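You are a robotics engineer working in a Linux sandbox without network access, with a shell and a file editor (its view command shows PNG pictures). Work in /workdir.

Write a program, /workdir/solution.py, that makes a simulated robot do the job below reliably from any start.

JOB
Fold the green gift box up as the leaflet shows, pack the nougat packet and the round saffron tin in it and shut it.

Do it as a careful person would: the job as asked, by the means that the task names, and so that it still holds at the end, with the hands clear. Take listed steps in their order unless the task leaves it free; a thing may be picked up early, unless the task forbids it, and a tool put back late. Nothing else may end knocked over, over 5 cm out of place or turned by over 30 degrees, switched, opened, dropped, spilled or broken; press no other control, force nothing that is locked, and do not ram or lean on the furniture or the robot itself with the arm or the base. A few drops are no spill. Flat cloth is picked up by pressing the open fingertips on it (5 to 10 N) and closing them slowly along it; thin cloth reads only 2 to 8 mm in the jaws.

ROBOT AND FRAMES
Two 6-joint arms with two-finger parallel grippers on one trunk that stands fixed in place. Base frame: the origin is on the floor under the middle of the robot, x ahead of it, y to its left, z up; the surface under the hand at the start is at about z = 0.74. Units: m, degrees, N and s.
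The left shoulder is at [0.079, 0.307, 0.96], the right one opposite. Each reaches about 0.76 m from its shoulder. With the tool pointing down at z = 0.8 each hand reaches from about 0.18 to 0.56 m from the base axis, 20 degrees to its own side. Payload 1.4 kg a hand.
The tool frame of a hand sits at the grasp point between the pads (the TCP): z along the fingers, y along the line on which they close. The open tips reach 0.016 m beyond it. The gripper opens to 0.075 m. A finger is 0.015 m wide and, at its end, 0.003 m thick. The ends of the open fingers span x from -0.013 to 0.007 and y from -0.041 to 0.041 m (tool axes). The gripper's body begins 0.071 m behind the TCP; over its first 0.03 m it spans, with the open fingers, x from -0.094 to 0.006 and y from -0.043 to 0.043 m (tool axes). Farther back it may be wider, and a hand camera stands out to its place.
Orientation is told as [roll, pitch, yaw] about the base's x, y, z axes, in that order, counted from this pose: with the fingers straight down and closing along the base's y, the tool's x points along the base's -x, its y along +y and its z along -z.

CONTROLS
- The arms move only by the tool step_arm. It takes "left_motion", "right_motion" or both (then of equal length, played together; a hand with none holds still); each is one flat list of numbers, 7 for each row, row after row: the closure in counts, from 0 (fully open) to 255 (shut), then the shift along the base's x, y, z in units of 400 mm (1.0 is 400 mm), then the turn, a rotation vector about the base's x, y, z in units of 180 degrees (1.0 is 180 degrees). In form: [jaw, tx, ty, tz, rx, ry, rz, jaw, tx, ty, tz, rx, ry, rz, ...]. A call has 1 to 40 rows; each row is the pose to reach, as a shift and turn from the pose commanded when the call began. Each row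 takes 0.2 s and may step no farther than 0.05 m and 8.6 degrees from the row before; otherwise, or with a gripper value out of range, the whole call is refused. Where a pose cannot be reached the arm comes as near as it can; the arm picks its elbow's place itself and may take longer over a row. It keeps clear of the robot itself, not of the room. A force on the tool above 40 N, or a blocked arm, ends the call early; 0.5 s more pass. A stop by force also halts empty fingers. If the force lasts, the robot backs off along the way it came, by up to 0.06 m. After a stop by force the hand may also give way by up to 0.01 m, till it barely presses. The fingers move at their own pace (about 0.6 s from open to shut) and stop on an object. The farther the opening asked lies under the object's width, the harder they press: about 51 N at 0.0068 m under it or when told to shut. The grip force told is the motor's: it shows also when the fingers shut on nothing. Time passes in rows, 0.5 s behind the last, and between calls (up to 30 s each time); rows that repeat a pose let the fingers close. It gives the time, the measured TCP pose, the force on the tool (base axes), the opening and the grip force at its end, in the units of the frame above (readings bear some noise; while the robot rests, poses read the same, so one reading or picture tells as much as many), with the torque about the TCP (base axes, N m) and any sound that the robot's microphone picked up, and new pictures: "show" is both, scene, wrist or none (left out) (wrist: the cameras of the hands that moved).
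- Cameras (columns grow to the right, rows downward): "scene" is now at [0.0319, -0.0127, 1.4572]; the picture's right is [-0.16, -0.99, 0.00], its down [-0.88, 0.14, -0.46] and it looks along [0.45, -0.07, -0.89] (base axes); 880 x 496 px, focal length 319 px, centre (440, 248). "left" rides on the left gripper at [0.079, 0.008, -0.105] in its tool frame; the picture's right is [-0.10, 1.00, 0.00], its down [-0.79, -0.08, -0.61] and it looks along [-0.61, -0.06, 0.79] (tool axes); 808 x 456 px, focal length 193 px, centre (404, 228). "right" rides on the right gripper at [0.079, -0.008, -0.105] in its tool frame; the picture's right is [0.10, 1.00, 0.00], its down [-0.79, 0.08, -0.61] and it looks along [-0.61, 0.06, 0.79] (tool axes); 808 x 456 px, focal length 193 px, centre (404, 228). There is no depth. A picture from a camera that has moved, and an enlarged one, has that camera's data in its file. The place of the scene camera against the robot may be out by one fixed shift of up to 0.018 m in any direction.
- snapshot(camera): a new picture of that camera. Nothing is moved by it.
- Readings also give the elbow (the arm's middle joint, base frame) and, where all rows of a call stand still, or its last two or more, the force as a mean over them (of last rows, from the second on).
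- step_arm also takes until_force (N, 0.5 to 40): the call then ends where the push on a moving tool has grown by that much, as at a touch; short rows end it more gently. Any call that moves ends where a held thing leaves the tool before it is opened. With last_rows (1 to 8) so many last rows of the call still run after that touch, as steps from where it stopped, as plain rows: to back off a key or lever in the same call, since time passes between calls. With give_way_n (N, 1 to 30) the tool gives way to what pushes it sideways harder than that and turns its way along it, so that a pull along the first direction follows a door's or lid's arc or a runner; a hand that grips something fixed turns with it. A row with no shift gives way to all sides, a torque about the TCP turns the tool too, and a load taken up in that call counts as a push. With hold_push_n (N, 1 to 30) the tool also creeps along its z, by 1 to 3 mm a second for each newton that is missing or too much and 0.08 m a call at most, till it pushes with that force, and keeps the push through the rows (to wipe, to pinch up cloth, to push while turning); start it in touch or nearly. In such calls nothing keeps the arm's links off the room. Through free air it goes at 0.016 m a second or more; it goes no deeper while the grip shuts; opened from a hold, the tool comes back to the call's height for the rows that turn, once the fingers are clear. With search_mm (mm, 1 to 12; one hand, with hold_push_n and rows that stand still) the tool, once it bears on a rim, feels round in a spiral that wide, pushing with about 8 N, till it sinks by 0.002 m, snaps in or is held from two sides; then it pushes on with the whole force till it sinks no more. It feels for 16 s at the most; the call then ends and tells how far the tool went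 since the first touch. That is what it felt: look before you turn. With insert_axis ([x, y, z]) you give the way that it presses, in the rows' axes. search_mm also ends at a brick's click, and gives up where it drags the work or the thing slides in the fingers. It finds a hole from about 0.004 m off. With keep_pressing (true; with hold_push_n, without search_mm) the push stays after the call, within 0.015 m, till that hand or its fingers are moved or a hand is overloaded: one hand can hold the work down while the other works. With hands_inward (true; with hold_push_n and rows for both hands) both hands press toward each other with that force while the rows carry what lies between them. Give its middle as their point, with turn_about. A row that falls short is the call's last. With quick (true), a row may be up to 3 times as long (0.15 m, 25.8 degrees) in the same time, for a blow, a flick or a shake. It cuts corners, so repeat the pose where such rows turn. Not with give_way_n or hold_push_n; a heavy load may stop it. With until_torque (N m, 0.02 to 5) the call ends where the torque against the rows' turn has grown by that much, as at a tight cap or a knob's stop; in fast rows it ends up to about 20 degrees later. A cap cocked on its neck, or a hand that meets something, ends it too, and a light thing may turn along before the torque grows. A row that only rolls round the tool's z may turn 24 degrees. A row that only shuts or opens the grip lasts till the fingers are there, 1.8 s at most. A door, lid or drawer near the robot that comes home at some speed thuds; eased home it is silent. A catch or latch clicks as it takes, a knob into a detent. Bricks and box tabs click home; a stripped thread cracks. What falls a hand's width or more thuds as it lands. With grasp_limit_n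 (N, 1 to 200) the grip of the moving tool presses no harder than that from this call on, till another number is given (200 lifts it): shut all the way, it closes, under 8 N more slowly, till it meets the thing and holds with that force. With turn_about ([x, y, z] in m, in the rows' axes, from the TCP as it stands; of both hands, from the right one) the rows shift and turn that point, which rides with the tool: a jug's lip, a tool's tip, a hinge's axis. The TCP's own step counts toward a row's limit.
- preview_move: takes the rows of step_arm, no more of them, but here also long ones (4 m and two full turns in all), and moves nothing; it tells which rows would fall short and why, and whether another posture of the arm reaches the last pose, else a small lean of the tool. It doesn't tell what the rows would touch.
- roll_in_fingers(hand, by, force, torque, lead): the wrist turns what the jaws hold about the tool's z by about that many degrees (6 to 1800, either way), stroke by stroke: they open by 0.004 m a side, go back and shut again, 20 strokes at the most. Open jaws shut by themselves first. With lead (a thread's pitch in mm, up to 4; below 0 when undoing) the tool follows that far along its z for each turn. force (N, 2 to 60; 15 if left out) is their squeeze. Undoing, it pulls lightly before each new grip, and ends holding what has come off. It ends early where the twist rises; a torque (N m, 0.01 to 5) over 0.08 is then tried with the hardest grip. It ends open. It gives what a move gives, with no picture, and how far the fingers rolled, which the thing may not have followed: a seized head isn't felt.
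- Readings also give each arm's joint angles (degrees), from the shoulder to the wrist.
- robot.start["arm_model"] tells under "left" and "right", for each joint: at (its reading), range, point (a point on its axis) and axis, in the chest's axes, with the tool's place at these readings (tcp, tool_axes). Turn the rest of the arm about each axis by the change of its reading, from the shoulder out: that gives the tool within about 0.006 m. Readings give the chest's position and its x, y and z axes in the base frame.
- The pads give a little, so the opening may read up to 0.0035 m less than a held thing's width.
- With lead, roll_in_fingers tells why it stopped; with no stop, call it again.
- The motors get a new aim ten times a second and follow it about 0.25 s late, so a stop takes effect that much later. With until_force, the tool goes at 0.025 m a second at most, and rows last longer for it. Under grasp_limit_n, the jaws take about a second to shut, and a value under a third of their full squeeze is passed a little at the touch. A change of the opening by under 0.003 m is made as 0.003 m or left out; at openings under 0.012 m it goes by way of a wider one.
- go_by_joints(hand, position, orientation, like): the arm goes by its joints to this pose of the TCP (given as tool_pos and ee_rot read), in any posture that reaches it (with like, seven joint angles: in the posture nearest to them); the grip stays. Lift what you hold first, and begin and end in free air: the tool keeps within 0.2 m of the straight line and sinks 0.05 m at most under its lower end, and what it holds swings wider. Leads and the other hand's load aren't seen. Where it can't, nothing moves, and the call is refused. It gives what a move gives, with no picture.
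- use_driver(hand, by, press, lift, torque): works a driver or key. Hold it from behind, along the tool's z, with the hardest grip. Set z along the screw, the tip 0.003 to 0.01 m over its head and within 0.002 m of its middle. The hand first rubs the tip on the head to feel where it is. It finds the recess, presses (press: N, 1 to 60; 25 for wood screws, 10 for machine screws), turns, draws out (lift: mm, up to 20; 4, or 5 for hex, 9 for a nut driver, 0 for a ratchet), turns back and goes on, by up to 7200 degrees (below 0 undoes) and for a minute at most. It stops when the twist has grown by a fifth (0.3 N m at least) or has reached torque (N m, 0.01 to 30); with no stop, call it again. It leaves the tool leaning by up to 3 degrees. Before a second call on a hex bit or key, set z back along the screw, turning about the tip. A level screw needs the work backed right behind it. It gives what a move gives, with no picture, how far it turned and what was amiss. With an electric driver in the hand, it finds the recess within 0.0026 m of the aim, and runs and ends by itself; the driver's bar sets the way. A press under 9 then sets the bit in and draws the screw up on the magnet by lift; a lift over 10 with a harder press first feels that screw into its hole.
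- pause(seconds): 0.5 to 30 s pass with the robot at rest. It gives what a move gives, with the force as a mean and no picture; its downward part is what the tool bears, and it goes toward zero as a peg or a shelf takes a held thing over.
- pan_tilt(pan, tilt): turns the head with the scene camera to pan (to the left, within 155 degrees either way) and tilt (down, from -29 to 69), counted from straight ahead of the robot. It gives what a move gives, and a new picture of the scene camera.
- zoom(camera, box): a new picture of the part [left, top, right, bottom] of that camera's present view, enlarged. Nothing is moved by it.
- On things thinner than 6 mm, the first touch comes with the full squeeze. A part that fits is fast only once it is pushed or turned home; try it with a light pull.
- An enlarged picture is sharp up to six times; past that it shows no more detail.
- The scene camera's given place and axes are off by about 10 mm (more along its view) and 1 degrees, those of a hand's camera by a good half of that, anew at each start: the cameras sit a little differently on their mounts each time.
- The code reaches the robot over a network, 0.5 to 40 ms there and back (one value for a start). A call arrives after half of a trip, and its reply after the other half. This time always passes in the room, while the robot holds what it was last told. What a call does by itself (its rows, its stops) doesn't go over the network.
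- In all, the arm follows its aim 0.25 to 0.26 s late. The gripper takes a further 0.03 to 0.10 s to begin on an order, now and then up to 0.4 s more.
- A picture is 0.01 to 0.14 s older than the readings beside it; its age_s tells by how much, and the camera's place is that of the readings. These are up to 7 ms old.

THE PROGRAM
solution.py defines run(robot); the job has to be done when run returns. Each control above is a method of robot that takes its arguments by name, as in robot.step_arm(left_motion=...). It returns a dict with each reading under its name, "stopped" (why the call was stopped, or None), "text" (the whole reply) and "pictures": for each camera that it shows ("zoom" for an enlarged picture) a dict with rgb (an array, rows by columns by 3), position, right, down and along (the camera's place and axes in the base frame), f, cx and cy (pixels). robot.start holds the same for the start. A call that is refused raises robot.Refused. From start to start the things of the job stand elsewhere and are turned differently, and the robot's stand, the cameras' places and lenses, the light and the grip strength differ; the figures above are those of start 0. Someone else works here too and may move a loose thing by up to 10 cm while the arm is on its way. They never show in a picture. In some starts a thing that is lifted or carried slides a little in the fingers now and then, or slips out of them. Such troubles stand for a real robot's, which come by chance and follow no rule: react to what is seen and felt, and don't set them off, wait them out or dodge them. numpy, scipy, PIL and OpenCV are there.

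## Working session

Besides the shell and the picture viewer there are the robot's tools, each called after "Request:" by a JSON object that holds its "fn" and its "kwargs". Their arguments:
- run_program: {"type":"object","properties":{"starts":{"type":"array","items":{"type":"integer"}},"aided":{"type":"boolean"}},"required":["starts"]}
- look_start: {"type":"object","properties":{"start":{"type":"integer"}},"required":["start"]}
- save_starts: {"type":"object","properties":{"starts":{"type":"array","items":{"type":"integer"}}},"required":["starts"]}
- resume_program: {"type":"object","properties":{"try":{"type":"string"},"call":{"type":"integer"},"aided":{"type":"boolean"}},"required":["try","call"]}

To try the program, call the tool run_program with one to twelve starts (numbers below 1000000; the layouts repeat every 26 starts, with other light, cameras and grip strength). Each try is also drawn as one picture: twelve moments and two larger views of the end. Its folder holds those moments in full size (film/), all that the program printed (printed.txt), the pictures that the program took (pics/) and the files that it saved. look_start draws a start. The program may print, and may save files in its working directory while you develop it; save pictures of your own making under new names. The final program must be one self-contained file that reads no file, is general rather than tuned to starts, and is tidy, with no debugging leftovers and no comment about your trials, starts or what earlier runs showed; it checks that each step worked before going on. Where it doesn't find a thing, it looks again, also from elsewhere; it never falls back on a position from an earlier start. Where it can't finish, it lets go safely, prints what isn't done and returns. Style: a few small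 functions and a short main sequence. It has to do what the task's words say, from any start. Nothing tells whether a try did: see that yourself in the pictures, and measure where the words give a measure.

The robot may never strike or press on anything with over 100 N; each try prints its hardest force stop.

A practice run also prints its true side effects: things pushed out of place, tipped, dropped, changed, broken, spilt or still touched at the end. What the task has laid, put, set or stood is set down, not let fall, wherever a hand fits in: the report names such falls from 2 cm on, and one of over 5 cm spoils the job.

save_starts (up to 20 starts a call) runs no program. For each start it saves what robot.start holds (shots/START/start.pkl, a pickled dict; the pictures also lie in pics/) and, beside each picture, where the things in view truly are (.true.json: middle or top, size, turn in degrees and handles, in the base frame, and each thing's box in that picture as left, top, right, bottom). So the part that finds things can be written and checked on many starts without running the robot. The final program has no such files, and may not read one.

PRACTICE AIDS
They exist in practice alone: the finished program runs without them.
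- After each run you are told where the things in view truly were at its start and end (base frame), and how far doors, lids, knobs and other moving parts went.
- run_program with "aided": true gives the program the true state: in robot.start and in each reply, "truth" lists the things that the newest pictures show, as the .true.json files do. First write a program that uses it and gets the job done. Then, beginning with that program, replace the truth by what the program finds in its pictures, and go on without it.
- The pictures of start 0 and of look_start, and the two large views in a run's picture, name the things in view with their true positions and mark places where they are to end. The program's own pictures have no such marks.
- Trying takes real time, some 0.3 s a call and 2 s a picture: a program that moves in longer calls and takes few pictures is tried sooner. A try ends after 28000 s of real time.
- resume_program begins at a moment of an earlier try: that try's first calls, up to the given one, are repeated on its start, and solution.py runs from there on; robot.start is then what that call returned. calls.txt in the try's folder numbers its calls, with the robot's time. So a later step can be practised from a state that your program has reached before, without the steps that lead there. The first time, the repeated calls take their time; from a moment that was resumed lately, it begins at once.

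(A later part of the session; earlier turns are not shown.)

```bash
cd /workdir; ls; ls dev src; wc -l src/*.py dev/*.py; cat src/a_arm.py
```

```text
__pycache__
b.sh
dev
pics
runs
shots
solution.py
src
start0
v.sh
dev:
cal.py
cal2.py
col.py
col2.py
dry.py
e1.py
e2.py
e3.py
e4.py
e5.py
e6.py
fr.py
g.py
h.py
kin.py
lib0.py
lib1.py
lib2.py
m.py
s1.py
s1_old.py
s2.py
vis0.py
x1.py

src:
a_arm.py
b_card.py
  258 src/a_arm.py
   52 src/b_card.py
   18 dev/cal.py
   29 dev/cal2.py
   60 dev/col.py
   27 dev/col2.py
   20 dev/dry.py
    9 dev/e1.py
   23 dev/e2.py
   23 dev/e3.py
   18 dev/e4.py
   24 dev/e5.py
   21 dev/e6.py
   15 dev/fr.py
   15 dev/g.py
   55 dev/h.py
   41 dev/kin.py
   28 dev/lib0.py
   88 dev/lib1.py
  150 dev/lib2.py
   12 dev/m.py
  117 dev/s1.py
   83 dev/s1_old.py
   54 dev/s2.py
   51 dev/vis0.py
   13 dev/x1.py
 1304 total
import cv2
import numpy as np
from scipy.ndimage import map_coordinates
from scipy.optimize import least_squares

# Lengths are in mm. The box frame has its origin under the middle of the box's floor, x toward
# the lid, y to the left and z up. Hand poses are written for the left hand and mirrored for the right.
LEFT, RIGHT = 1, -1
NAME = {LEFT: 'left', RIGHT: 'right'}
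STIFFNESS = np.array([80, 80, 80, 10, 10, 10]) * 1000.0
EASY_POSTURE = np.radians([0, 30, 80, 30, 90, 0])
# Spheres (x, y, z, radius) that wrap the hand, in tool axes.
HAND_SPHERES = np.array([[0, 30, 0, 15], [0, -30, 0, 15], [-75, 28, -72, 25], [-75, -28, -72, 25], [-20, 28, -72, 25],
                         [-20, -28, -72, 25], [-44, 0, -135, 42], [30, 0, -130, 25], [95, 0, -115, 36]])


class Failed(Exception):
    """A step did not work."""


def turn(vector):
    return cv2.Rodrigues(np.asarray(vector, float))[0]


def turn_vector(matrix):
    return cv2.Rodrigues(matrix)[0].ravel()


def rx(deg): return turn([np.radians(deg), 0, 0])
def ry(deg): return turn([0, np.radians(deg), 0])
def rz(deg): return turn([0, 0, np.radians(deg)])
def sin(deg): return np.sin(np.radians(deg))
def cos(deg): return np.cos(np.radians(deg))


def aim(lean=0, pitch=0, yaw=0):
    """Tool axes: the hand leans outward and toward the robot; at yaw 90 the jaws close along x."""
    return rx(-lean) @ ry(-pitch) @ rz(-yaw) @ np.diag([-1.0, 1, -1])


class Pose:
    """A fingertip's place, the tool's axes, the opening, which tip (1, -1, 0 for midway) and the force to exert."""

    def __init__(self, p, axes, gap=0, tip=0, force=(0, 0, 0), grip=False):
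        self.p, self.axes, self.gap, self.tip = np.array(p, float), axes, gap, tip
        self.force, self.grip = np.array(force, float), grip

    def but(self, by=0, **changes):
        return Pose(**{**vars(self), 'p': self.p + by, **changes})

    def back(self, distance):
        return self.but(by=-distance * self.axes[:, 2], force=(0, 0, 0))

    def turned(self, matrix, about):
        return self.but(p=about + matrix @ (self.p - about), axes=matrix @ self.axes)

    def toward(self, other, t):
        def mix(a, b): return a + t * (b - a)
        axes = turn(t * turn_vector(other.axes @ self.axes.T)) @ self.axes
        return Pose(mix(self.p, other.p), axes, mix(self.gap, other.gap), mix(self.tip, other.tip),
                    mix(self.force, other.force), other.grip)

    def rows_to(self, other, step):
        angle = np.degrees(np.linalg.norm(turn_vector(other.axes @ self.axes.T)))
        return max(np.linalg.norm(other.p - self.p) / step, angle / min(6, step / 2 + 1),
                   np.linalg.norm(other.force - self.force) / 2.5, abs(other.gap - self.gap) / 15)

    def offset(self):
        return np.array([1.5, self.tip * (self.gap / 2 + 1), 16])

    def jaw(self):
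        return 255 if self.grip else int(round(255 * (1 - np.clip(self.gap, 0, 75) / 75)))


class Arm:
    """Kinematics of one arm, and the joint angles that it was last sent to."""

    def __init__(self, start, side):
        model, used = start['arm_model'][NAME[side]], [0, 1, 3, 4, 5, 6]
        chest = np.array(start['chest position'])
        self.side, self.name = side, NAME[side]
        self.at, self.limits = np.radians(model['at'])[used], np.radians(model['range'])[used]
        self.points = (np.array(model['point'])[used] + chest) * 1000
        self.axes = np.array([a / np.linalg.norm(a) for a in np.array(model['axis'])[used]])
        self.tcp, self.tool = (np.array(model['tcp']) + chest) * 1000, turn(turn_vector(np.array(model['tool_axes']).T))
        self.error = np.zeros(6)
        self.sent, self.wanted, self.lead, self.pose = self.read(start), self.read(start), np.zeros(6), None

    def read(self, reply):
        return np.radians(np.delete(reply[self.name + '_joint angles'], 2))

    def forward(self, q):
        """TCP, tool axes, Jacobian and a point on each joint's axis."""
        rot, shift, axes, points = np.eye(3), np.zeros(3), [], []
        for axis, point, angle in zip(self.axes, self.points, q - self.at):
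            axes.append(rot @ axis)
            points.append(rot @ point + shift)
            rot = rot @ turn(axis * angle)
            shift = points[-1] - rot @ point
        tcp, axes, points = rot @ self.tcp + shift, np.array(axes), np.array(points)
        return tcp, rot @ self.tool, np.vstack([np.cross(axes, tcp - points).T, axes.T]), points

    def inverse(self, tcp, axes, q):
        """Joint readings that truly put the tool there, or None."""
        weight = np.array([1, 1, 1, 200, 200, 200])
        for q in (q, EASY_POSTURE):
            for _ in range(40):
                p, rot, jac, _ = self.forward(q + self.error)
                miss, jac = np.r_[tcp - p, turn_vector(axes @ rot.T)] * weight, jac * weight[:, None]
                if np.linalg.norm(miss) < 0.05:
                    return q
                step = np.linalg.solve(jac.T @ jac + 30 * np.eye(6), jac.T @ miss)
                q = np.clip(q + step * min(1, 0.4 / np.abs(step).max()), *self.limits.T)
        return None

    def lag(self, q):
        """How far each joint trails its command; the shoulder's friction grows with the arm's reach."""
        joints = self.forward(q)[3]
        elbow, wrist = (joints[[2, 4]] - joints[1])[:, :2] @ (joints[4] - joints[1])[:2] / np.linalg.norm((joints[4] - joints[1])[:2])
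        return np.radians([0.3, 0.35 + abs(0.00105 * elbow + 0.00175 * wrist), 0.75, 0.8, 0.88, 0.75])

    def spheres(self, q):
        tcp, rot, _, j = self.forward(q)
        links = [j[4], j[3], (2 * j[3] + j[2]) / 3, (j[3] + 2 * j[2]) / 3, j[2]]
        return np.vstack([tcp + HAND_SPHERES[:, :3] @ rot.T, links]), np.r_[HAND_SPHERES[:, 3], 50, 59, 50, 50, 60]


class Rig:
    """Moves both arms through poses given in the box frame, allowing for their soft, sticky joints."""

    def __init__(self, robot):
        self.robot, self.reply = robot, robot.start
        self.arms = {side: Arm(robot.start, side) for side in NAME}
        self.origin, self.yaw = np.array([0, 0, 740.0]), 0.0

    def frame(self, side):
        return rz(self.yaw) @ np.diag([1.0, side, 1])

    def tool(self, side, pose):
        frame = self.frame(side)
        return self.origin + frame @ (pose.p - pose.axes @ pose.offset()), frame @ pose.axes @ np.diag([1.0, side, 1])

    def pose_of(self, side, q, like):
        tcp, rot = self.arms[side].forward(q + self.arms[side].error)[:2]
        axes = self.frame(side).T @ rot @ np.diag([1.0, side, 1])
        return like.but(p=self.frame(side).T @ (tcp - self.origin) + axes @ like.offset(), axes=axes)

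    def tip(self, side):
        """Where the fingertip is by the readings."""
        arm = self.arms[side]
        return self.pose_of(side, arm.read(self.reply), arm.pose).p

    def at(self, side):
        return self.arms[side].pose

    def set_box(self, origin, yaw):
        self.origin, self.yaw = np.array(origin, float), yaw
        for side, arm in self.arms.items():
            arm.pose = arm.pose and self.pose_of(side, arm.wanted, arm.pose)

    def solve(self, side, pose, q):
        q = self.arms[side].inverse(*self.tool(side, pose), q)
        if q is None:
            raise Failed('the %s hand cannot reach %s' % (NAME[side], pose.p.round()))
        return q

    def plan(self, paths, step, swing):
        """Joint angles and poses, row by row, for hands that keep in step; with swing, the first pose is reached by the joints."""
        rows = {side: [(self.arms[side].wanted, self.at(side))] for side in paths}
        for index, goals in enumerate(zip(*paths.values())):
            legs = [(side, goal, *rows[side][-1]) for side, goal in zip(paths, goals)]
            if swing and index == 0:
                changes = [self.solve(side, goal, q) - q for side, goal, q, _ in legs]
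                count = int(np.degrees(np.abs(changes).max()) / 4) + 1
                for (side, goal, q, _), change in zip(legs, changes):
                    rows[side] += [(q + change * (i + 1) / count, goal) for i in range(count)]
                continue
            count = int(max(last.rows_to(goal, step) for _, goal, _, last in legs)) + 1
            for side, goal, q, last in legs:
                for i in range(count):
                    between = last.toward(goal, (i + 1) / count)
                    q = self.solve(side, between, q)
                    rows[side].append((q, between))
        return {side: plan[1:] for side, plan in rows.items()}

    def commands(self, side, rows):
        """Joint targets that lead the wanted ones by the friction's lag and by the force to exert."""
        arm, out, last = self.arms[side], [], self.arms[side].sent
        for q, pose in rows:
            arm.lead = np.clip(arm.lead + (q - arm.wanted) / np.radians(0.15), -1, 1)
            arm.wanted, arm.pose = q, pose
            push = arm.forward(q + arm.error)[2][:3].T @ self.frame(side) @ pose.force / STIFFNESS
            target = np.clip(q + arm.lag(q) * arm.lead + push, arm.limits[:, 0] + 0.005, arm.limits[:, 1] - 0.005)
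            (p0, r0), (p1, r1) = arm.forward(last)[:2], arm.forward(target)[:2]
            count = int(max(np.linalg.norm(p1 - p0) / 46, np.linalg.norm(turn_vector(r1 @ r0.T)) / np.radians(8))) + 1
            out += [(last + (target - last) * (i + 1) / count, pose.jaw()) for i in range(count)]
            last = target
        return out

    def move(self, paths, step=12, swing=False, hold=1, **options):
        """Run one hand or both ({side: pose or poses}) along straight lines, step mm a row."""
        plans = self.plan({side: p if isinstance(p, list) else [p] for side, p in paths.items()}, step, swing)
        rows = {side: self.commands(side, plan) for side, plan in plans.items()}
        total = max(map(len, rows.values())) + hold
        for first in range(0, total, 40):
            motions = {}
            for side, targets in rows.items():
                arm, flat = self.arms[side], []
                p0, r0 = arm.forward(arm.sent)[:2]
                for arm.sent, jaw in (targets + targets[-1:] * total)[first:min(total, first + 40)]:
                    p, r = arm.forward(arm.sent)[:2]
                    flat += [jaw, *((p - p0) / 400), *(turn_vector(r @ r0.T) / np.pi)]
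                motions[arm.name + '_motion'] = [float(v) for v in flat]
            self.reply = self.robot.step_arm(**motions, **options)
            short = [line for line in self.reply['text'].split('\n') if 'out of reach' in line]
            if self.reply['stopped'] or short:
                reason = self.reply['stopped'] or short[0]
                for side in rows:
                    self.restart(side)
                raise Failed('a move ended early: %s' % reason)

    def restart(self, side):
        """Command the arm to where it is, so that later moves count from a known pose."""
        arm, now = self.arms[side], self.reply
        arm.sent, arm.wanted, arm.lead = arm.read(now), arm.read(now), np.zeros(6)
        arm.pose = self.pose_of(side, arm.wanted, arm.pose.but(force=(0, 0, 0)))
        self.reply = self.robot.go_by_joints(hand=arm.name, position=now[arm.name + '_tool_pos'],
                                             orientation=now[arm.name + '_ee_rot'], like=now[arm.name + '_joint angles'])

    def width(self, side):
        return self.reply[NAME[side] + '_grip_width'] * 1000

    def room(self, paths):
        """Least slack (mm or degrees) along the paths: to joint limits, the trunk and the other arm."""
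        slack, spheres = [], {s: [a.spheres(a.wanted)] for s, a in self.arms.items()}
        for side, poses in paths.items():
            arm, q, spheres[side] = self.arms[side], EASY_POSTURE, []
            for pose in poses:
                q = arm.inverse(*self.tool(side, pose), q)
                if q is None:
                    return -99
                slack.append(3 * np.degrees(np.abs(arm.limits - q[:, None]).min()))
                centres, radii = arm.spheres(q)
                spheres[side].append((centres, radii))
                slack.append((np.linalg.norm(np.maximum(centres[:, [0, 2]] - [160, 875], 0), axis=1) - radii).min())
        slack += [(np.linalg.norm(a[:, None] - b, axis=2) - ra[:, None] - rb).min()
                  for a, ra in spheres[LEFT] for b, rb in spheres[RIGHT]]
        return min(slack)

    def choose(self, paths_for, choices, enough=20):
        """The first of the choices whose paths leave enough room, else the roomiest."""
        rooms = []
        for choice in choices:
            rooms.append(self.room(paths_for(choice)))
            if rooms[-1] >= enough:
                break
        return choices[int(np.argmax(rooms))]
```

```bash
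cd /workdir; cat src/b_card.py dev/h.py dev/s1.py
```

```text
# The left half of the flat blank. Each panel: parent, a point on its crease, the turn that folds it, outline.
PANELS = {
    'floor': (None, None, None, [(-56.5, 0), (-56.5, 93), (56.5, 93), (56.5, 0)]),
    'front': ('floor', (-56.5, 0), ry, [(-105.5, 0), (-106.5, 4.5), (-110, 9), (-116, 11), (-116, 91.5), (-56.5, 91.5), (-56.5, 0)]),
    'back': ('floor', (56.5, 0), lambda a: ry(-a), [(56.5, 0), (56.5, 91.5), (116, 91.5), (116, 0)]),
    'lid': ('back', (116, 0), lambda a: ry(-a), [(116, 0), (116, 83.5), (226.5, 83.5), (226.5, 0)]),
    'tuck': ('lid', (226.5, 0), lambda a: ry(-a), [(226.5, 0), (226.5, 78), (259, 78), (267, 76.4), (274, 71.5), (279, 64.5), (280.5, 56.5), (280.5, 0)]),
    'front ear': ('front', (0, 90), rx, [(-114.5, 90), (-112, 118), (-99, 144), (-62, 144), (-58.8, 141), (-58.8, 90)]),
    'back ear': ('back', (0, 90), rx, [(58.8, 90), (58.8, 141), (62, 144), (99, 144), (112, 118), (114.5, 90)]),
    'outer': ('floor', (0, 93), rx, [(-58, 93), (-58.3, 152), (58.3, 152), (58, 93)]),
    'top': ('outer', (0, 152), rx, [(-58.3, 152), (-54.5, 159), (54.5, 159), (58.3, 152)]),
    'inner': ('top', (0, 159), rx, [(-54.3, 159), (-51, 218.5), (51, 218.5), (54.3, 159)]),
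    'wing': ('lid', (0, 82), rx, [(119, 82), (121.8, 93.6), (128.7, 105), (138.7, 115.3), (151.5, 124.7), (166, 133.1), (203.3, 133.1), (220.3, 82)]),
}


def placed(panel, angles):
    """The turn and shift that take a panel from the flat blank to its place, with its creases at these angles."""
    parent, crease, fold, _ = PANELS[panel]
    if parent is None:
        return np.eye(3), np.zeros(3)
    (rot, shift), own, crease = placed(parent, angles), fold(angles.get(panel, 0)), np.array([*crease, 1.5])
    return rot @ own, shift + rot @ (crease - own @ crease)


def on(panel, angles, x, y, z=1.5):
    rot, shift = placed(panel, angles)
    return shift + rot @ [x, y, z]


def finger_points():
    """Points on the edges of the shut fingers, in tool axes from between their tips."""
    d = np.arange(0, 69, 1.5)
    wide = np.interp(d, [0, 10, 30, 45, 55, 68], [-5.5, -14.5, -36.5, -51.5, -65.5, -95])
    thick = np.interp(d, [0, 25, 68], [2, 7, 28])
    return np.vstack([np.c_[5.5 + t * (wide - 5.5), sign * (thick + t * (2.5 - thick)), -d]
                      for t in np.linspace(0, 1, 9) for sign in (1, -1)])


FINGER = finger_points()


def behind(panel, angles, x, y, axes, face=-1):
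    """Shut fingers with their tips at (x, y) of a panel, just touching its outer (-1) or inner (1) face."""
    rot, shift = placed(panel, angles)
    points = FINGER @ axes.T @ rot + [x, y, 0]
    outline = np.float32(PANELS[panel][3])
    over = [cv2.pointPolygonTest(outline, (float(p[0]), abs(float(p[1]))), False) >= 0 for p in points]
    depth = 1.5 + (-face * points[over, 2]).max()
    return Pose(shift + rot @ [x, y, 1.5 + face * depth], axes)


# ---- development harness
import pickle, os
np.set_printoptions(precision=1, suppress=True, linewidth=200)
OFF0 = {LEFT: np.radians([-0.89, -0.25, 1.09, -1.1, -1.9, 0.1]), RIGHT: np.radians([0.34, 0.62, -0.27, 0.86, 2.76, 0.69])}
class Count:
    def __init__(s, r): s.r = r; s.n = 0; s.start = r.start; s.Refused = getattr(r, 'Refused', KeyError)
    def __getattr__(s, k):
        def f(**a):
            s.n += 1; r = getattr(s.r, k)(**a)
            ex = [l for l in r['text'].split('\n') if not l.startswith(('clock', 'left_', 'right_', 'chest', 'head', 'left joints', 'right joints'))]
            if ex and k in ('step_arm', 'pause'): print('  !%d' % s.n, str(ex)[:200])
            return r
        return f
TRUE = {}
def T(A, cam='scene', sync=False, tag='', show=()):
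    if cam == 'scene':
        c = A.cam0; q = (A.origin / 1000 + [0.02, 0, 0.04] - c['position']) @ np.array([c['right'], c['down'], c['along']]).T
        u = np.array([c['cx'], c['cy']]) + c['f'] * q[:2] / q[2]
        r = A.robot.zoom(camera='scene', box=[int(u[0] - 120), int(u[1] - 67), int(u[0] + 120), int(u[1] + 67)])
    else: r = A.robot.snapshot(camera=NAME[cam])
    o = []
    for t in r.get('truth') or []:
        TRUE[t['name']] = t
        if t['name'] == 'green gift box':
            o.append('box %s %.1f tilt %s' % ((np.array(t['centre']) * 1000 - A.origin).round(0), t['yaw'] + 90 - A.yaw, t['tilt']))
            if sync: A.set_box([t['centre'][0] * 1000, t['centre'][1] * 1000, 740], t['yaw'] + 90)
        elif 'now' in t and abs(t['now']) > 1.5: o.append(''.join(x[0] for x in t['name'].split()[3:]).upper() + '=%.0f' % t['now'])
    o += ['%s@%s' % (n, (rz(-A.yaw) @ (np.array(t['centre']) * 1000 - A.origin)).round(0)) for t in r.get('truth') or [] for n in show if t['name'] == 'green gift box ' + n]
    print('T%d' % A.robot.n, tag, ' '.join(sorted(o)), '|', *['%s%s w%.0f' % (NAME[s][0], (A.tip(s) - A.at(s).p).round(0), A.width(s)) for s in NAME if A.at(s)])
def pack(o):
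    if type(o).__name__ in ('Arm', 'Pose', 'Eye', 'Card'): return ('@', type(o).__name__, pack(vars(o)))
    if isinstance(o, dict): return {k: pack(v) for k, v in o.items()}
    return o
def unpack(o):
    if isinstance(o, tuple) and len(o) == 3 and isinstance(o[0], str) and o[0] == '@':
        x = object.__new__(globals()[o[1]]); vars(x).update(unpack(o[2])); return x
    if isinstance(o, dict): return {k: unpack(v) for k, v in o.items()}
    return o
def stages(robot, todo, resume=None):
    fake = type(robot).__name__ == 'Fake'
    if resume:
        d = unpack(pickle.load(open('/workdir/runs/%s/%s.pkl' % resume, 'rb')))
        A = object.__new__(Rig); A.robot = Count(robot); A.reply = robot.start; A.robot.n = d.pop('n'); vars(A).update(d)
        if fake and robot.BOX[0] != 345: A.origin = np.array(robot.BOX)
    else:
        A = Rig(Count(robot)); A.cam0 = {k: v for k, v in robot.start['pictures']['scene'].items() if k != 'rgb'}
        for s in NAME: A.arms[s].error = OFF0[s]
        A.origin = np.array(robot.BOX if fake else [345, 50, 740.])
    for f in todo:
        try: f(A)
        except Failed as e:
            if fake: raise
            import traceback; print('FAILED', e, [(f.name, f.lineno) for f in traceback.extract_tb(e.__traceback__)][1:-1]); return
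        pickle.dump(pack({**{k: v for k, v in vars(A).items() if k not in ('robot', 'reply')}, 'n': A.robot.n}), open(f.__name__ + '.pkl', 'wb')); print('==', f.__name__, 'ends at call', A.robot.n)

PARK = Pose([-30, 230, 190], aim(15, 10, 20))
FRONT_CREASE = np.array([-56.5, 0, 1.5])
END = {'front': -1, 'back': 1}
def park(A, *sides): A.move({s: PARK.but(gap=A.at(s).gap if A.at(s) else 0) for s in sides}, swing=True)
def press(A, side, pose, force=16):
    A.move({side: [pose.but(by=[0, 0, 45]), pose.but(by=[0, 0, 12]), pose.but(by=[0, 0, -2]), pose.but(force=[0, 0, -force])]}, swing=True)
def lift(A, side, by=45):
    A.move({side: [A.at(side).but(force=(0, 0, 0)), A.at(side).but(by=[0, 0, by], force=(0, 0, 0))]}, hold=0)

def slide_to(A, x, y, pose):
    goal = np.array([x, y, 740])
    for _ in range(3):
        d = rz(-A.yaw) @ (goal - A.origin)
        if np.linalg.norm(d) < 9 and abs(A.yaw) < 4: break
        press(A, LEFT, pose, 5)
        u = d / np.linalg.norm(d)
        A.move({LEFT: [A.at(LEFT).but(force=4 * u + [0, 0, -5]), A.at(LEFT).turned(rz(-1.2 * A.yaw), np.zeros(3)).but(by=1.2 * d + 3 * u, force=4 * u + [0, 0, -5])]}, step=10)
        lift(A, LEFT, 70); A.set_box(goal, 0)
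        T(A, sync=True)

def slide(A):
    park(A, LEFT, RIGHT)
    slide_to(A, 385, max(A.origin[1], 130), Pose([0, 0, 3], aim(0, 10), 70))

def get_under(A, s, x, y, pitch, last_pitch, F=6, lean=7):
    tip = Pose([x, y + 8, 5 * sin(pitch)], aim(lean, pitch), 70, 1)
    edge = tip.but(by=[0, -7, 0])
    A.move({s: [tip.but(by=[0, 0, 30]), tip.but(by=[0, 0, 8])]}, swing=True, hold=0)
    A.move({s: [tip.but(by=[0, 0, -3]), tip.but(force=[0, 0, -2.5]), edge.but(force=[0, -2.5, -1.5]), edge.but(force=[0, -F, -2])]}, step=4)
    up = edge.but(by=[0, -3, 20], force=[0, -F, 0])
    flat = up.but(axes=aim(60, pitch), gap=40, force=[0, -F, -1])
    A.move({s: [edge.but(force=[0, -F, -1]), up]}, step=6, hold=0); T(A, s, tag='up')
    A.move({s: [flat, flat.but(by=[0, -8, -6], force=(0, 0, 0)), flat.but(by=[0, -10, -6], axes=aim(55, last_pitch), force=(0, 0, 0))]}, step=6, hold=0); T(A, s, sync=True)

def ear_grip(wall, angle, ear, slant, **more):
    angles = {wall: angle, wall + ' ear': ear}
    return Pose(on(wall + ' ear', angles, END[wall] * 87, 123), placed(wall, angles)[0] @ aim(90 - ear, -END[wall] * slant), 3, grip=True).but(**more)

def wall_grip(angle, **more):
    return Pose([-56.5, 45, 33], aim(28, 0, 90), 3, grip=True).turned(ry(angle - 90), FRONT_CREASE).but(**more)

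def wing_grip(angle, lid=0, **more):
    wing = np.interp(angle + lid, [0, 21, 50, 70, 90, 110, 130, 170], [35, 25, 18, 8, 0, -8, -15, -22])
    angles = {'back': angle, 'lid': lid, 'wing': wing}
    return Pose(on('wing', angles, 184, 112), placed('lid', angles)[0] @ aim(90 - wing, -3), 3, grip=True).but(**more)

def pinch(A, s, force=30):
    A.move({s: A.at(s).but(grip=True, gap=3)}, hold=5, grasp_limit_n=force)
    if A.width(s) < 1: raise Failed('nothing gripped')

def let_go(A, s, gap=24, back=60):
    A.move({s: A.at(s).but(grip=False, gap=gap, force=(0, 0, 0))}, hold=3)
    A.move({s: A.at(s).back(back)}, hold=0)

def raise_by_ear(A, s, wall, ear, slant, pitch):
    for attempt in range(4):
        get_under(A, s, 82 * END[wall], 144, pitch, -END[wall] * slant)
        A.move({s: [A.at(s).but(p=[86 * END[wall], 124, 20]), ear_grip(wall, 0, ear, slant, gap=14, grip=False)]}, step=6)
        try: pinch(A, s); break
        except Failed: let_go(A, s, 30, 40)
    else: raise Failed('no ear')
    T(A, s)
    A.move({s: [ear_grip(wall, a, ear, slant) for a in range(6, 49, 6)]}); T(A, s)

def backear(A, s=RIGHT):
    press(A, -s, Pose([-30, 40, 3], aim(0, 33, 90)), 20); T(A, sync=True)
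    raise_by_ear(A, s, 'back', 42, 0, 8)
    A.move({s: [ear_grip('back', a, 42, 0) for a in range(42, 20, -6)]})
    let_go(A, s, 30, 50); T(A, s, sync=True)

def back_push(angle, force):
    return Pose(on('back', {'back': angle}, 108, 25, -0.5) + [-8, 0, 0], aim(15, -20, 90), force=ry(-np.interp(angle, [130, 170], [155, 175])) @ [0, 0, force])

def back(A, s=RIGHT):
    take = wing_grip(21, grip=False, gap=60)
    A.move({s: [take.back(50), take]}, swing=True); pinch(A, s, 200)
    A.move({s: [wing_grip(a) for a in range(25, 116, 5)]}); T(A, s)
    at = A.at(-s).but(force=(0, 0, 0))
    A.move({-s: [at, at.but(by=[0, 0, 12]), at.but(by=[-10, 20, 30]), at.but(by=[-10, 130, 40]), Pose([-30, 220, 70], aim(12, 20, 90)), Pose([50, 200, 80], aim(15, -10, 90))]}, hold=0)
    A.move({s: [wing_grip(a, force=[0, 0, -2]) for a in range(120, 146, 5)]}, hold=0)
    A.move({-s: [back_push(125, 0).but(by=[5, 0, 35]), back_push(125, 0)]}, hold=0); T(A, s)
    A.move({-s: [back_push(a, f) for a, f in ((135, 5), (145, 8), (152, 11))], s: [wing_grip(a, force=[0, 0, -1]) for a in (145, 148, 150)]}, step=5); T(A, s)
    A.move({s: [wing_grip(148, -l) for l in range(0, 46, 9)]}); T(A, s)
    A.move({-s: [back_push(a, f) for a, f in ((140, 6), (125, 3), (110, 0))], s: [wing_grip(a, l) for a, l in ((138, -35), (125, -25), (115, -20))]}, step=6, hold=0); T(A, s)
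    A.move({-s: [back_push(110, 0).but(by=[15, 20, 0]), Pose([75, 200, 80], aim(20, -10, 90))]}, hold=0)
    A.move({s: [wing_grip(a, -20) for a in (105, 95, 85)]}); T(A, s)
    let_go(A, s, 60, 60); T(A, s); park(A, LEFT, RIGHT); T(A, sync=True)

def front_push(angle):
    pitch = np.interp(angle, [50, 90, 125, 170], [30, 5, -12, -5])
    spot = behind('front', {'front': angle}, -106, 30, aim(30, pitch, 90))
    return spot.but(force=ry(angle) @ [0, 0, np.interp(angle, [50, 90, 135, 160], [0, 3.3, 5.5, 12])])

def frontear(A, s=RIGHT):
    slide_to(A, 415, A.origin[1], Pose([-10, 0, 3], aim(0, 25), 70))
    press(A, -s, Pose([-12, 50, 3], aim(30, 0, 90), 70), 20); T(A, sync=True)
    raise_by_ear(A, s, 'front', 45, 13, 8)

def front(A, s=RIGHT):
    lift(A, -s, 70)
    take = Pose(wall_grip(48).p, wall_grip(55).axes, 40)
    A.move({-s: [take.back(60), take]}, swing=True); T(A, -s)
    pinch(A, -s, 200)
    let_go(A, s, 40, 70)
    A.move({-s: [wall_grip(a, force=[0, 0, -2]) for a in (60, 70, 80, 90, 100, 112)]}); T(A, s)
    A.move({-s: [wall_grip(a) for a in (100, 85, 70, 55)]})
    let_go(A, -s, 40, 60); park(A, LEFT, RIGHT); T(A, sync=True)

def crease(A, s=RIGHT):
    press(A, -s, Pose([28, 68, 3], aim(35, 13, 90)), 18); T(A, sync=True)
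    start = front_push(50).but(by=[-10, 0, -5])
    A.move({s: [start.back(60), start]}, swing=True)
    for angles in (range(50, 111, 10), (120, 130), (140, 150), (160,)):
        A.move({s: [front_push(a) for a in angles]}, step=6); T(A, s)
    A.move({s: [front_push(a).but(force=front_push(a).force * (a - 66) / 130) for a in range(150, 65, -12)]}, step=8)
    A.move({s: A.at(s).back(70)}); lift(A, -s, 70); T(A, sync=True)
```

```bash
cd /workdir; cat dev/s2.py dev/x1.py dev/col.py dev/dry.py b.sh v.sh
```

```text
def keyed(x, table):
    table = np.array(table, float)
    return [np.interp(x, table[:, 0], column) for column in table.T[1:]]

EAR_AIM = {'front': [(-15, 25, 20, 90), (20, 35, 22, 90), (50, 45, 20, 70), (80, 40, 15, 55), (110, 35, 10, 55), (140, 30, 0, 65), (160, 25, -10, 75)],
           'back': [(-15, 52, 0, 0), (20, 50, 5, 0), (50, 50, 20, 25), (80, 40, 30, 35), (110, 38, 32, 45), (140, 30, 38, 60), (160, 25, 38, 65)]}
HOLD = Pose([0, 60, 3], aim(35, 3, 90), 60)

def ear_push(wall, stands, ear, force):
    angles = {wall: stands + np.interp(ear, [0, 40, 90, 160], [0, 6, 0, -10]), wall + ' ear': ear}
    spot = behind(wall + ' ear', angles, END[wall] * 80, 128, aim(*keyed(ear, EAR_AIM[wall])))
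    return spot.but(force=placed(wall + ' ear', angles)[0] @ [0, 0, force])

def fold_ear(A, s, wall, stands):
    start = ear_push(wall, stands, -15, 0)
    A.move({s: [start.back(65), start]}, swing=True); T(A, s)
    for angles in (range(0, 61, 15), range(75, 121, 15), (135, 150, 160)):
        A.move({s: [ear_push(wall, stands, e, 0.3 + e / 85) for e in angles]}, step=8); T(A, s)
    A.move({s: [ear_push(wall, stands, e, max(0, e - 90) / 50) for e in (140, 120, 100, 80, 65)]}, step=10, hold=0)
    A.move({s: A.at(s).back(70)}, hold=0); T(A, s, sync=True)

def ears_r(A, s=RIGHT):
    press(A, -s, HOLD, 16); T(A, sync=True)
    fold_ear(A, s, 'front', 71); fold_ear(A, s, 'back', 73)

def flap_tip(outer, curl, y=197):
    return on('inner', {'outer': outer, 'top': curl, 'inner': curl}, -6, y, -1)

def flap_up(A, s=RIGHT):
    pitch = 15 if s == RIGHT else 25
    get_under(A, s, 0, 218.5, pitch, pitch, 7, 20)
    A.move({s: [Pose(flap_tip(a, a / 4, 203), aim(min(60, 85 - 1.3 * a), pitch), 40, 1, rx(a) @ [0, 0, a / 50]) for a in (15, 25, 35, 45, 55)]}, step=8); T(A, s)
    A.move({s: [Pose(flap_tip(a, a / 6, 203), aim(min(60, 85 - 1.3 * a), pitch), 40, 1) for a in (45, 35, 25, 18)]}, step=10, hold=0)
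    A.move({s: A.at(s).back(50)}, hold=0); T(A, s, sync=True)

def roll_pose(outer, curl, lean, fy, fz):
    inner = flap_tip(outer, curl)
    gap = (96.5 - inner[1]) / cos(lean) if outer == 90 else np.interp(outer, [40, 80], [0, 44])
    return Pose(inner, aim(lean, 30), gap, -1, [0, fy, fz])

ROLL = [(20, 2, 62, 0, 0), (35, 6, 60, -.3, .5), (50, 11, 60, -.8, .5), (65, 16, 60, -1.3, .3), (80, 22, 55, -2, 0), (90, 30, 45, -2.5, -1),
        (90, 38, 36, -2.5, -2), (90, 45, 28, -2.5, -2.5), (90, 53, 20, -2, -3), (90, 62, 12, -1.5, -3.5), (90, 72, 5, -1, -3), (90, 82, 0, 0, -2)]

def roll(A, s=RIGHT):
    path = [roll_pose(*k) for k in ROLL]
    A.move({s: [path[0].back(50), path[0]]}); T(A, s)
    for part in (path[1:4], path[4:6], path[6:8], path[8:10], path[10:]):
        A.move({s: part}, step=7); T(A, s)
    A.move({s: Pose([-6, 90, 24], aim(0, 30), 8, 0, [0, 0, -1], grip=True)}, hold=5, grasp_limit_n=30); T(A, s)
    let_go(A, s, 35, 70); T(A, s); T(A, sync=True)

def run(robot):
    stages(robot, [ears_r, flap_up, roll], ('052_start0', 'crease'))

def probe(A, s=RIGHT):
    press(A, -s, Pose([28, 68, 3], aim(35, 13, 90)), 18); T(A, sync=True)
    start = front_push(60).but(by=[-10, 0, 0])
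    A.move({s: [start.back(60), start]}, swing=True)
    A.move({s: [front_push(a) for a in range(65, 136, 10)]}, step=6); T(A, s, sync=True)
    for F, a in ((9, 140), (13, 143), (18, 147), (24, 152), (30, 158)):
        A.move({s: front_push(a).but(force=ry(a + 10) @ [0, 0, F])}, hold=3); T(A, s, tag='F%d' % F); print(A.reply['right_ft_force'])
    A.move({s: [front_push(a).but(force=front_push(a).force * (a - 66) / 130) for a in range(150, 65, -12)]}, step=8)
    A.move({s: A.at(s).back(70)}); lift(A, -s, 70); T(A, sync=True)

def run(robot):
    stages(robot, [probe], ('052_start0', 'crease'))
"""offline clearance of a hand (left-hand notation) to the card"""
import sys; sys.path.insert(0,'/workdir')
import numpy as np, cv2, pickle
import solution as S
from solution import *
def box(x,y,z,d=7):
    g=np.stack(np.meshgrid(*[np.linspace(a,b,int((b-a)/d)+2) for a,b in (x,y,z)]),-1).reshape(-1,3)
    return g[(np.isin(g[:,0],x))|np.isin(g[:,1],y)|np.isin(g[:,2],z)]
th=np.radians(np.arange(0,360,15))
BODY=np.vstack([box((-94,6),(-47,47),(-101,-71)), np.vstack([np.c_[-44+33*np.cos(th),33*np.sin(th),np.full(len(th),z)] for z in range(-190,-100,8)])])
c=box((-22,22),(-22,22),(-22,5)); CAM=np.vstack([c@ry(-37.6).T+[79,0,-105], box((0,70),(-12,12),(-140,-125))])
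def parts(p):
    tcp=p.p-p.axes@p.offset(); F=FINGER[::1]
    out={}
    for n,s in (('f+',1),('f-',-1)):
        f=F[F[:,1]*s>0]; fi=f.copy(); fi[:,1]=s*np.interp(-f[:,2],[0,25,68],[0,0,4])
        out[n]=np.vstack([f,fi])+[1.5,s*p.gap/2,16]
    out['body']=BODY; out['cam']=CAM
    return {k:tcp+v@p.axes.T for k,v in out.items()}
def poly_d(pts,poly):
    a=np.array(poly,float); b=np.roll(a,-1,0); d=b-a; L=(d*d).sum(1)+1e-9
    t=np.clip(((pts[:,None]-a)*d).sum(2)/L,0,1); dist=np.linalg.norm(pts[:,None]-a-t[...,None]*d,axis=2).min(1)
    y=pts[:,1,None]; cross=((a[:,1]>y)!=(b[:,1]>y))&(pts[:,0,None]<a[:,0]+(y-a[:,1])*d[:,0]/np.where(d[:,1]==0,1,d[:,1]))
    return np.where(cross.sum(1)%2,0,dist)
def chk(p,ang,far=None,lim=6,skip=(),world=None):
    P=parts(p); res={}
    for k,v in P.items():
        z=(v if world is None else v@world[0].T+world[1])[:,2].min()
        if z<lim: res['table/'+k]=z
        for sgn,an in ((1,ang),(-1,far or ang)):
            for n in PANELS:
                if n in skip and k[0]=='f': continue
                r,s=placed(n,an); q=(v*[1,sgn,1]-s)@r; q=q[np.abs(q[:,2]-1.5)<lim+2]
                if len(q):
                    d=np.hypot(poly_d(q[:,:2],PANELS[n][3]),q[:,2]-1.5).min()-1.5
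                    key=('~' if sgn<0 and n not in('floor','front','back','lid','tuck') else '')+n+'/'+k
                    if d<lim: res[key]=min(d,res.get(key,99))
    return ' '.join('%s:%.0f'%kv for kv in res.items())
class F_: start=pickle.load(open('/workdir/shots/0/start.pkl','rb'))
RIG=Rig(F_)
def room(side,poses,x=400,ys=(50,150,250),other=None):
    o=[]
    for y in ys:
        RIG.origin=np.array([x,y,740.])
        RIG.arms[-side].wanted=np.radians([-60,0,100,70,90,0]) if other is None else RIG.solve(-side,other,EASY_POSTURE)
        o.append(int(RIG.room({side:poses})))
    return o
def clear(p,ang,far=None,skip=(),cap=25,near=16):
    """least clearance of the hand, leaving out skipped panels for the fingers and the table near the tips"""
    P=parts(p); best=cap
    for k,v in P.items():
        if k[0]=='f': v=v[::3]
        w=v[np.linalg.norm(v-p.p,axis=1)>near] if k[0]=='f' else v
        best=min(best,w[:,2].min())
        for sgn,an in ((1,ang),(-1,far or ang)):
            for n in PANELS:
                if n in skip and k[0]=='f' and sgn>0: continue
                r,s=placed(n,an); q=(w*[1,sgn,1]-s)@r; q=q[np.abs(q[:,2]-1.5)<best+1.5]
                if len(q): best=min(best,np.hypot(poly_d(q[:,:2],PANELS[n][3]),q[:,2]-1.5).min()-1.5)
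    return best
import sys; sys.path.insert(0,'/workdir')
import pickle, solution as S, numpy as np, io,contextlib,os
class Fake:
    def __init__(s,b): s.start=pickle.load(open('/workdir/shots/0/start.pkl','rb')); s.BOX=b
    def __getattr__(s,n): return lambda **k: dict(s.start, pictures={'zoom':0}, text='clock', stopped=None, truth=[], left_grip_width=0.002, right_grip_width=0.002)
os.chdir('/tmp'); S.DRY=True
mv=S.Rig.move
def move(A,paths,**k):
    ps={s:(p if isinstance(p,list) else [p]) for s,p in paths.items()}
    r=min(A.room({s:[p[min(i,len(p)-1)]] for s,p in ps.items()}) for i in range(max(map(len,ps.values()))))
    if r<8: print('   room %.0f line %d'%(r,sys._getframe(1).f_lineno),sys._getframe(1).f_code.co_name,[(S.NAME[s],p[-1].p.round()) for s,p in ps.items()],file=sys.stderr)
    mv(A,paths,**k)
S.Rig.move=move
for b in ([[345,50,740.]] if len(sys.argv)<2 else [[390,y,740.] for y in map(float,sys.argv[1:])]):
    print(b,file=sys.stderr)
    try:
        with contextlib.redirect_stdout(io.StringIO()): S.run(Fake(b))
        print('ok',file=sys.stderr)
    except S.Failed as e:
        import traceback; print('FAIL',e,[(f.name,f.lineno) for f in traceback.extract_tb(e.__traceback__)][3:-3],file=sys.stderr)
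#!/bin/bash
cd /workdir; cat "$@" > solution.py; python3 -m py_compile solution.py
#!/bin/bash
# v.sh cols width [glob] : montage of last run's pictures
cd /workdir; d=${RUN:-$(ls -d runs/* | tail -1)}; echo $d
python3 dev/m.py pics/a.png $1 $2 $(ls $d/pics/${3:-*}.png | grep -v '/000_')
```

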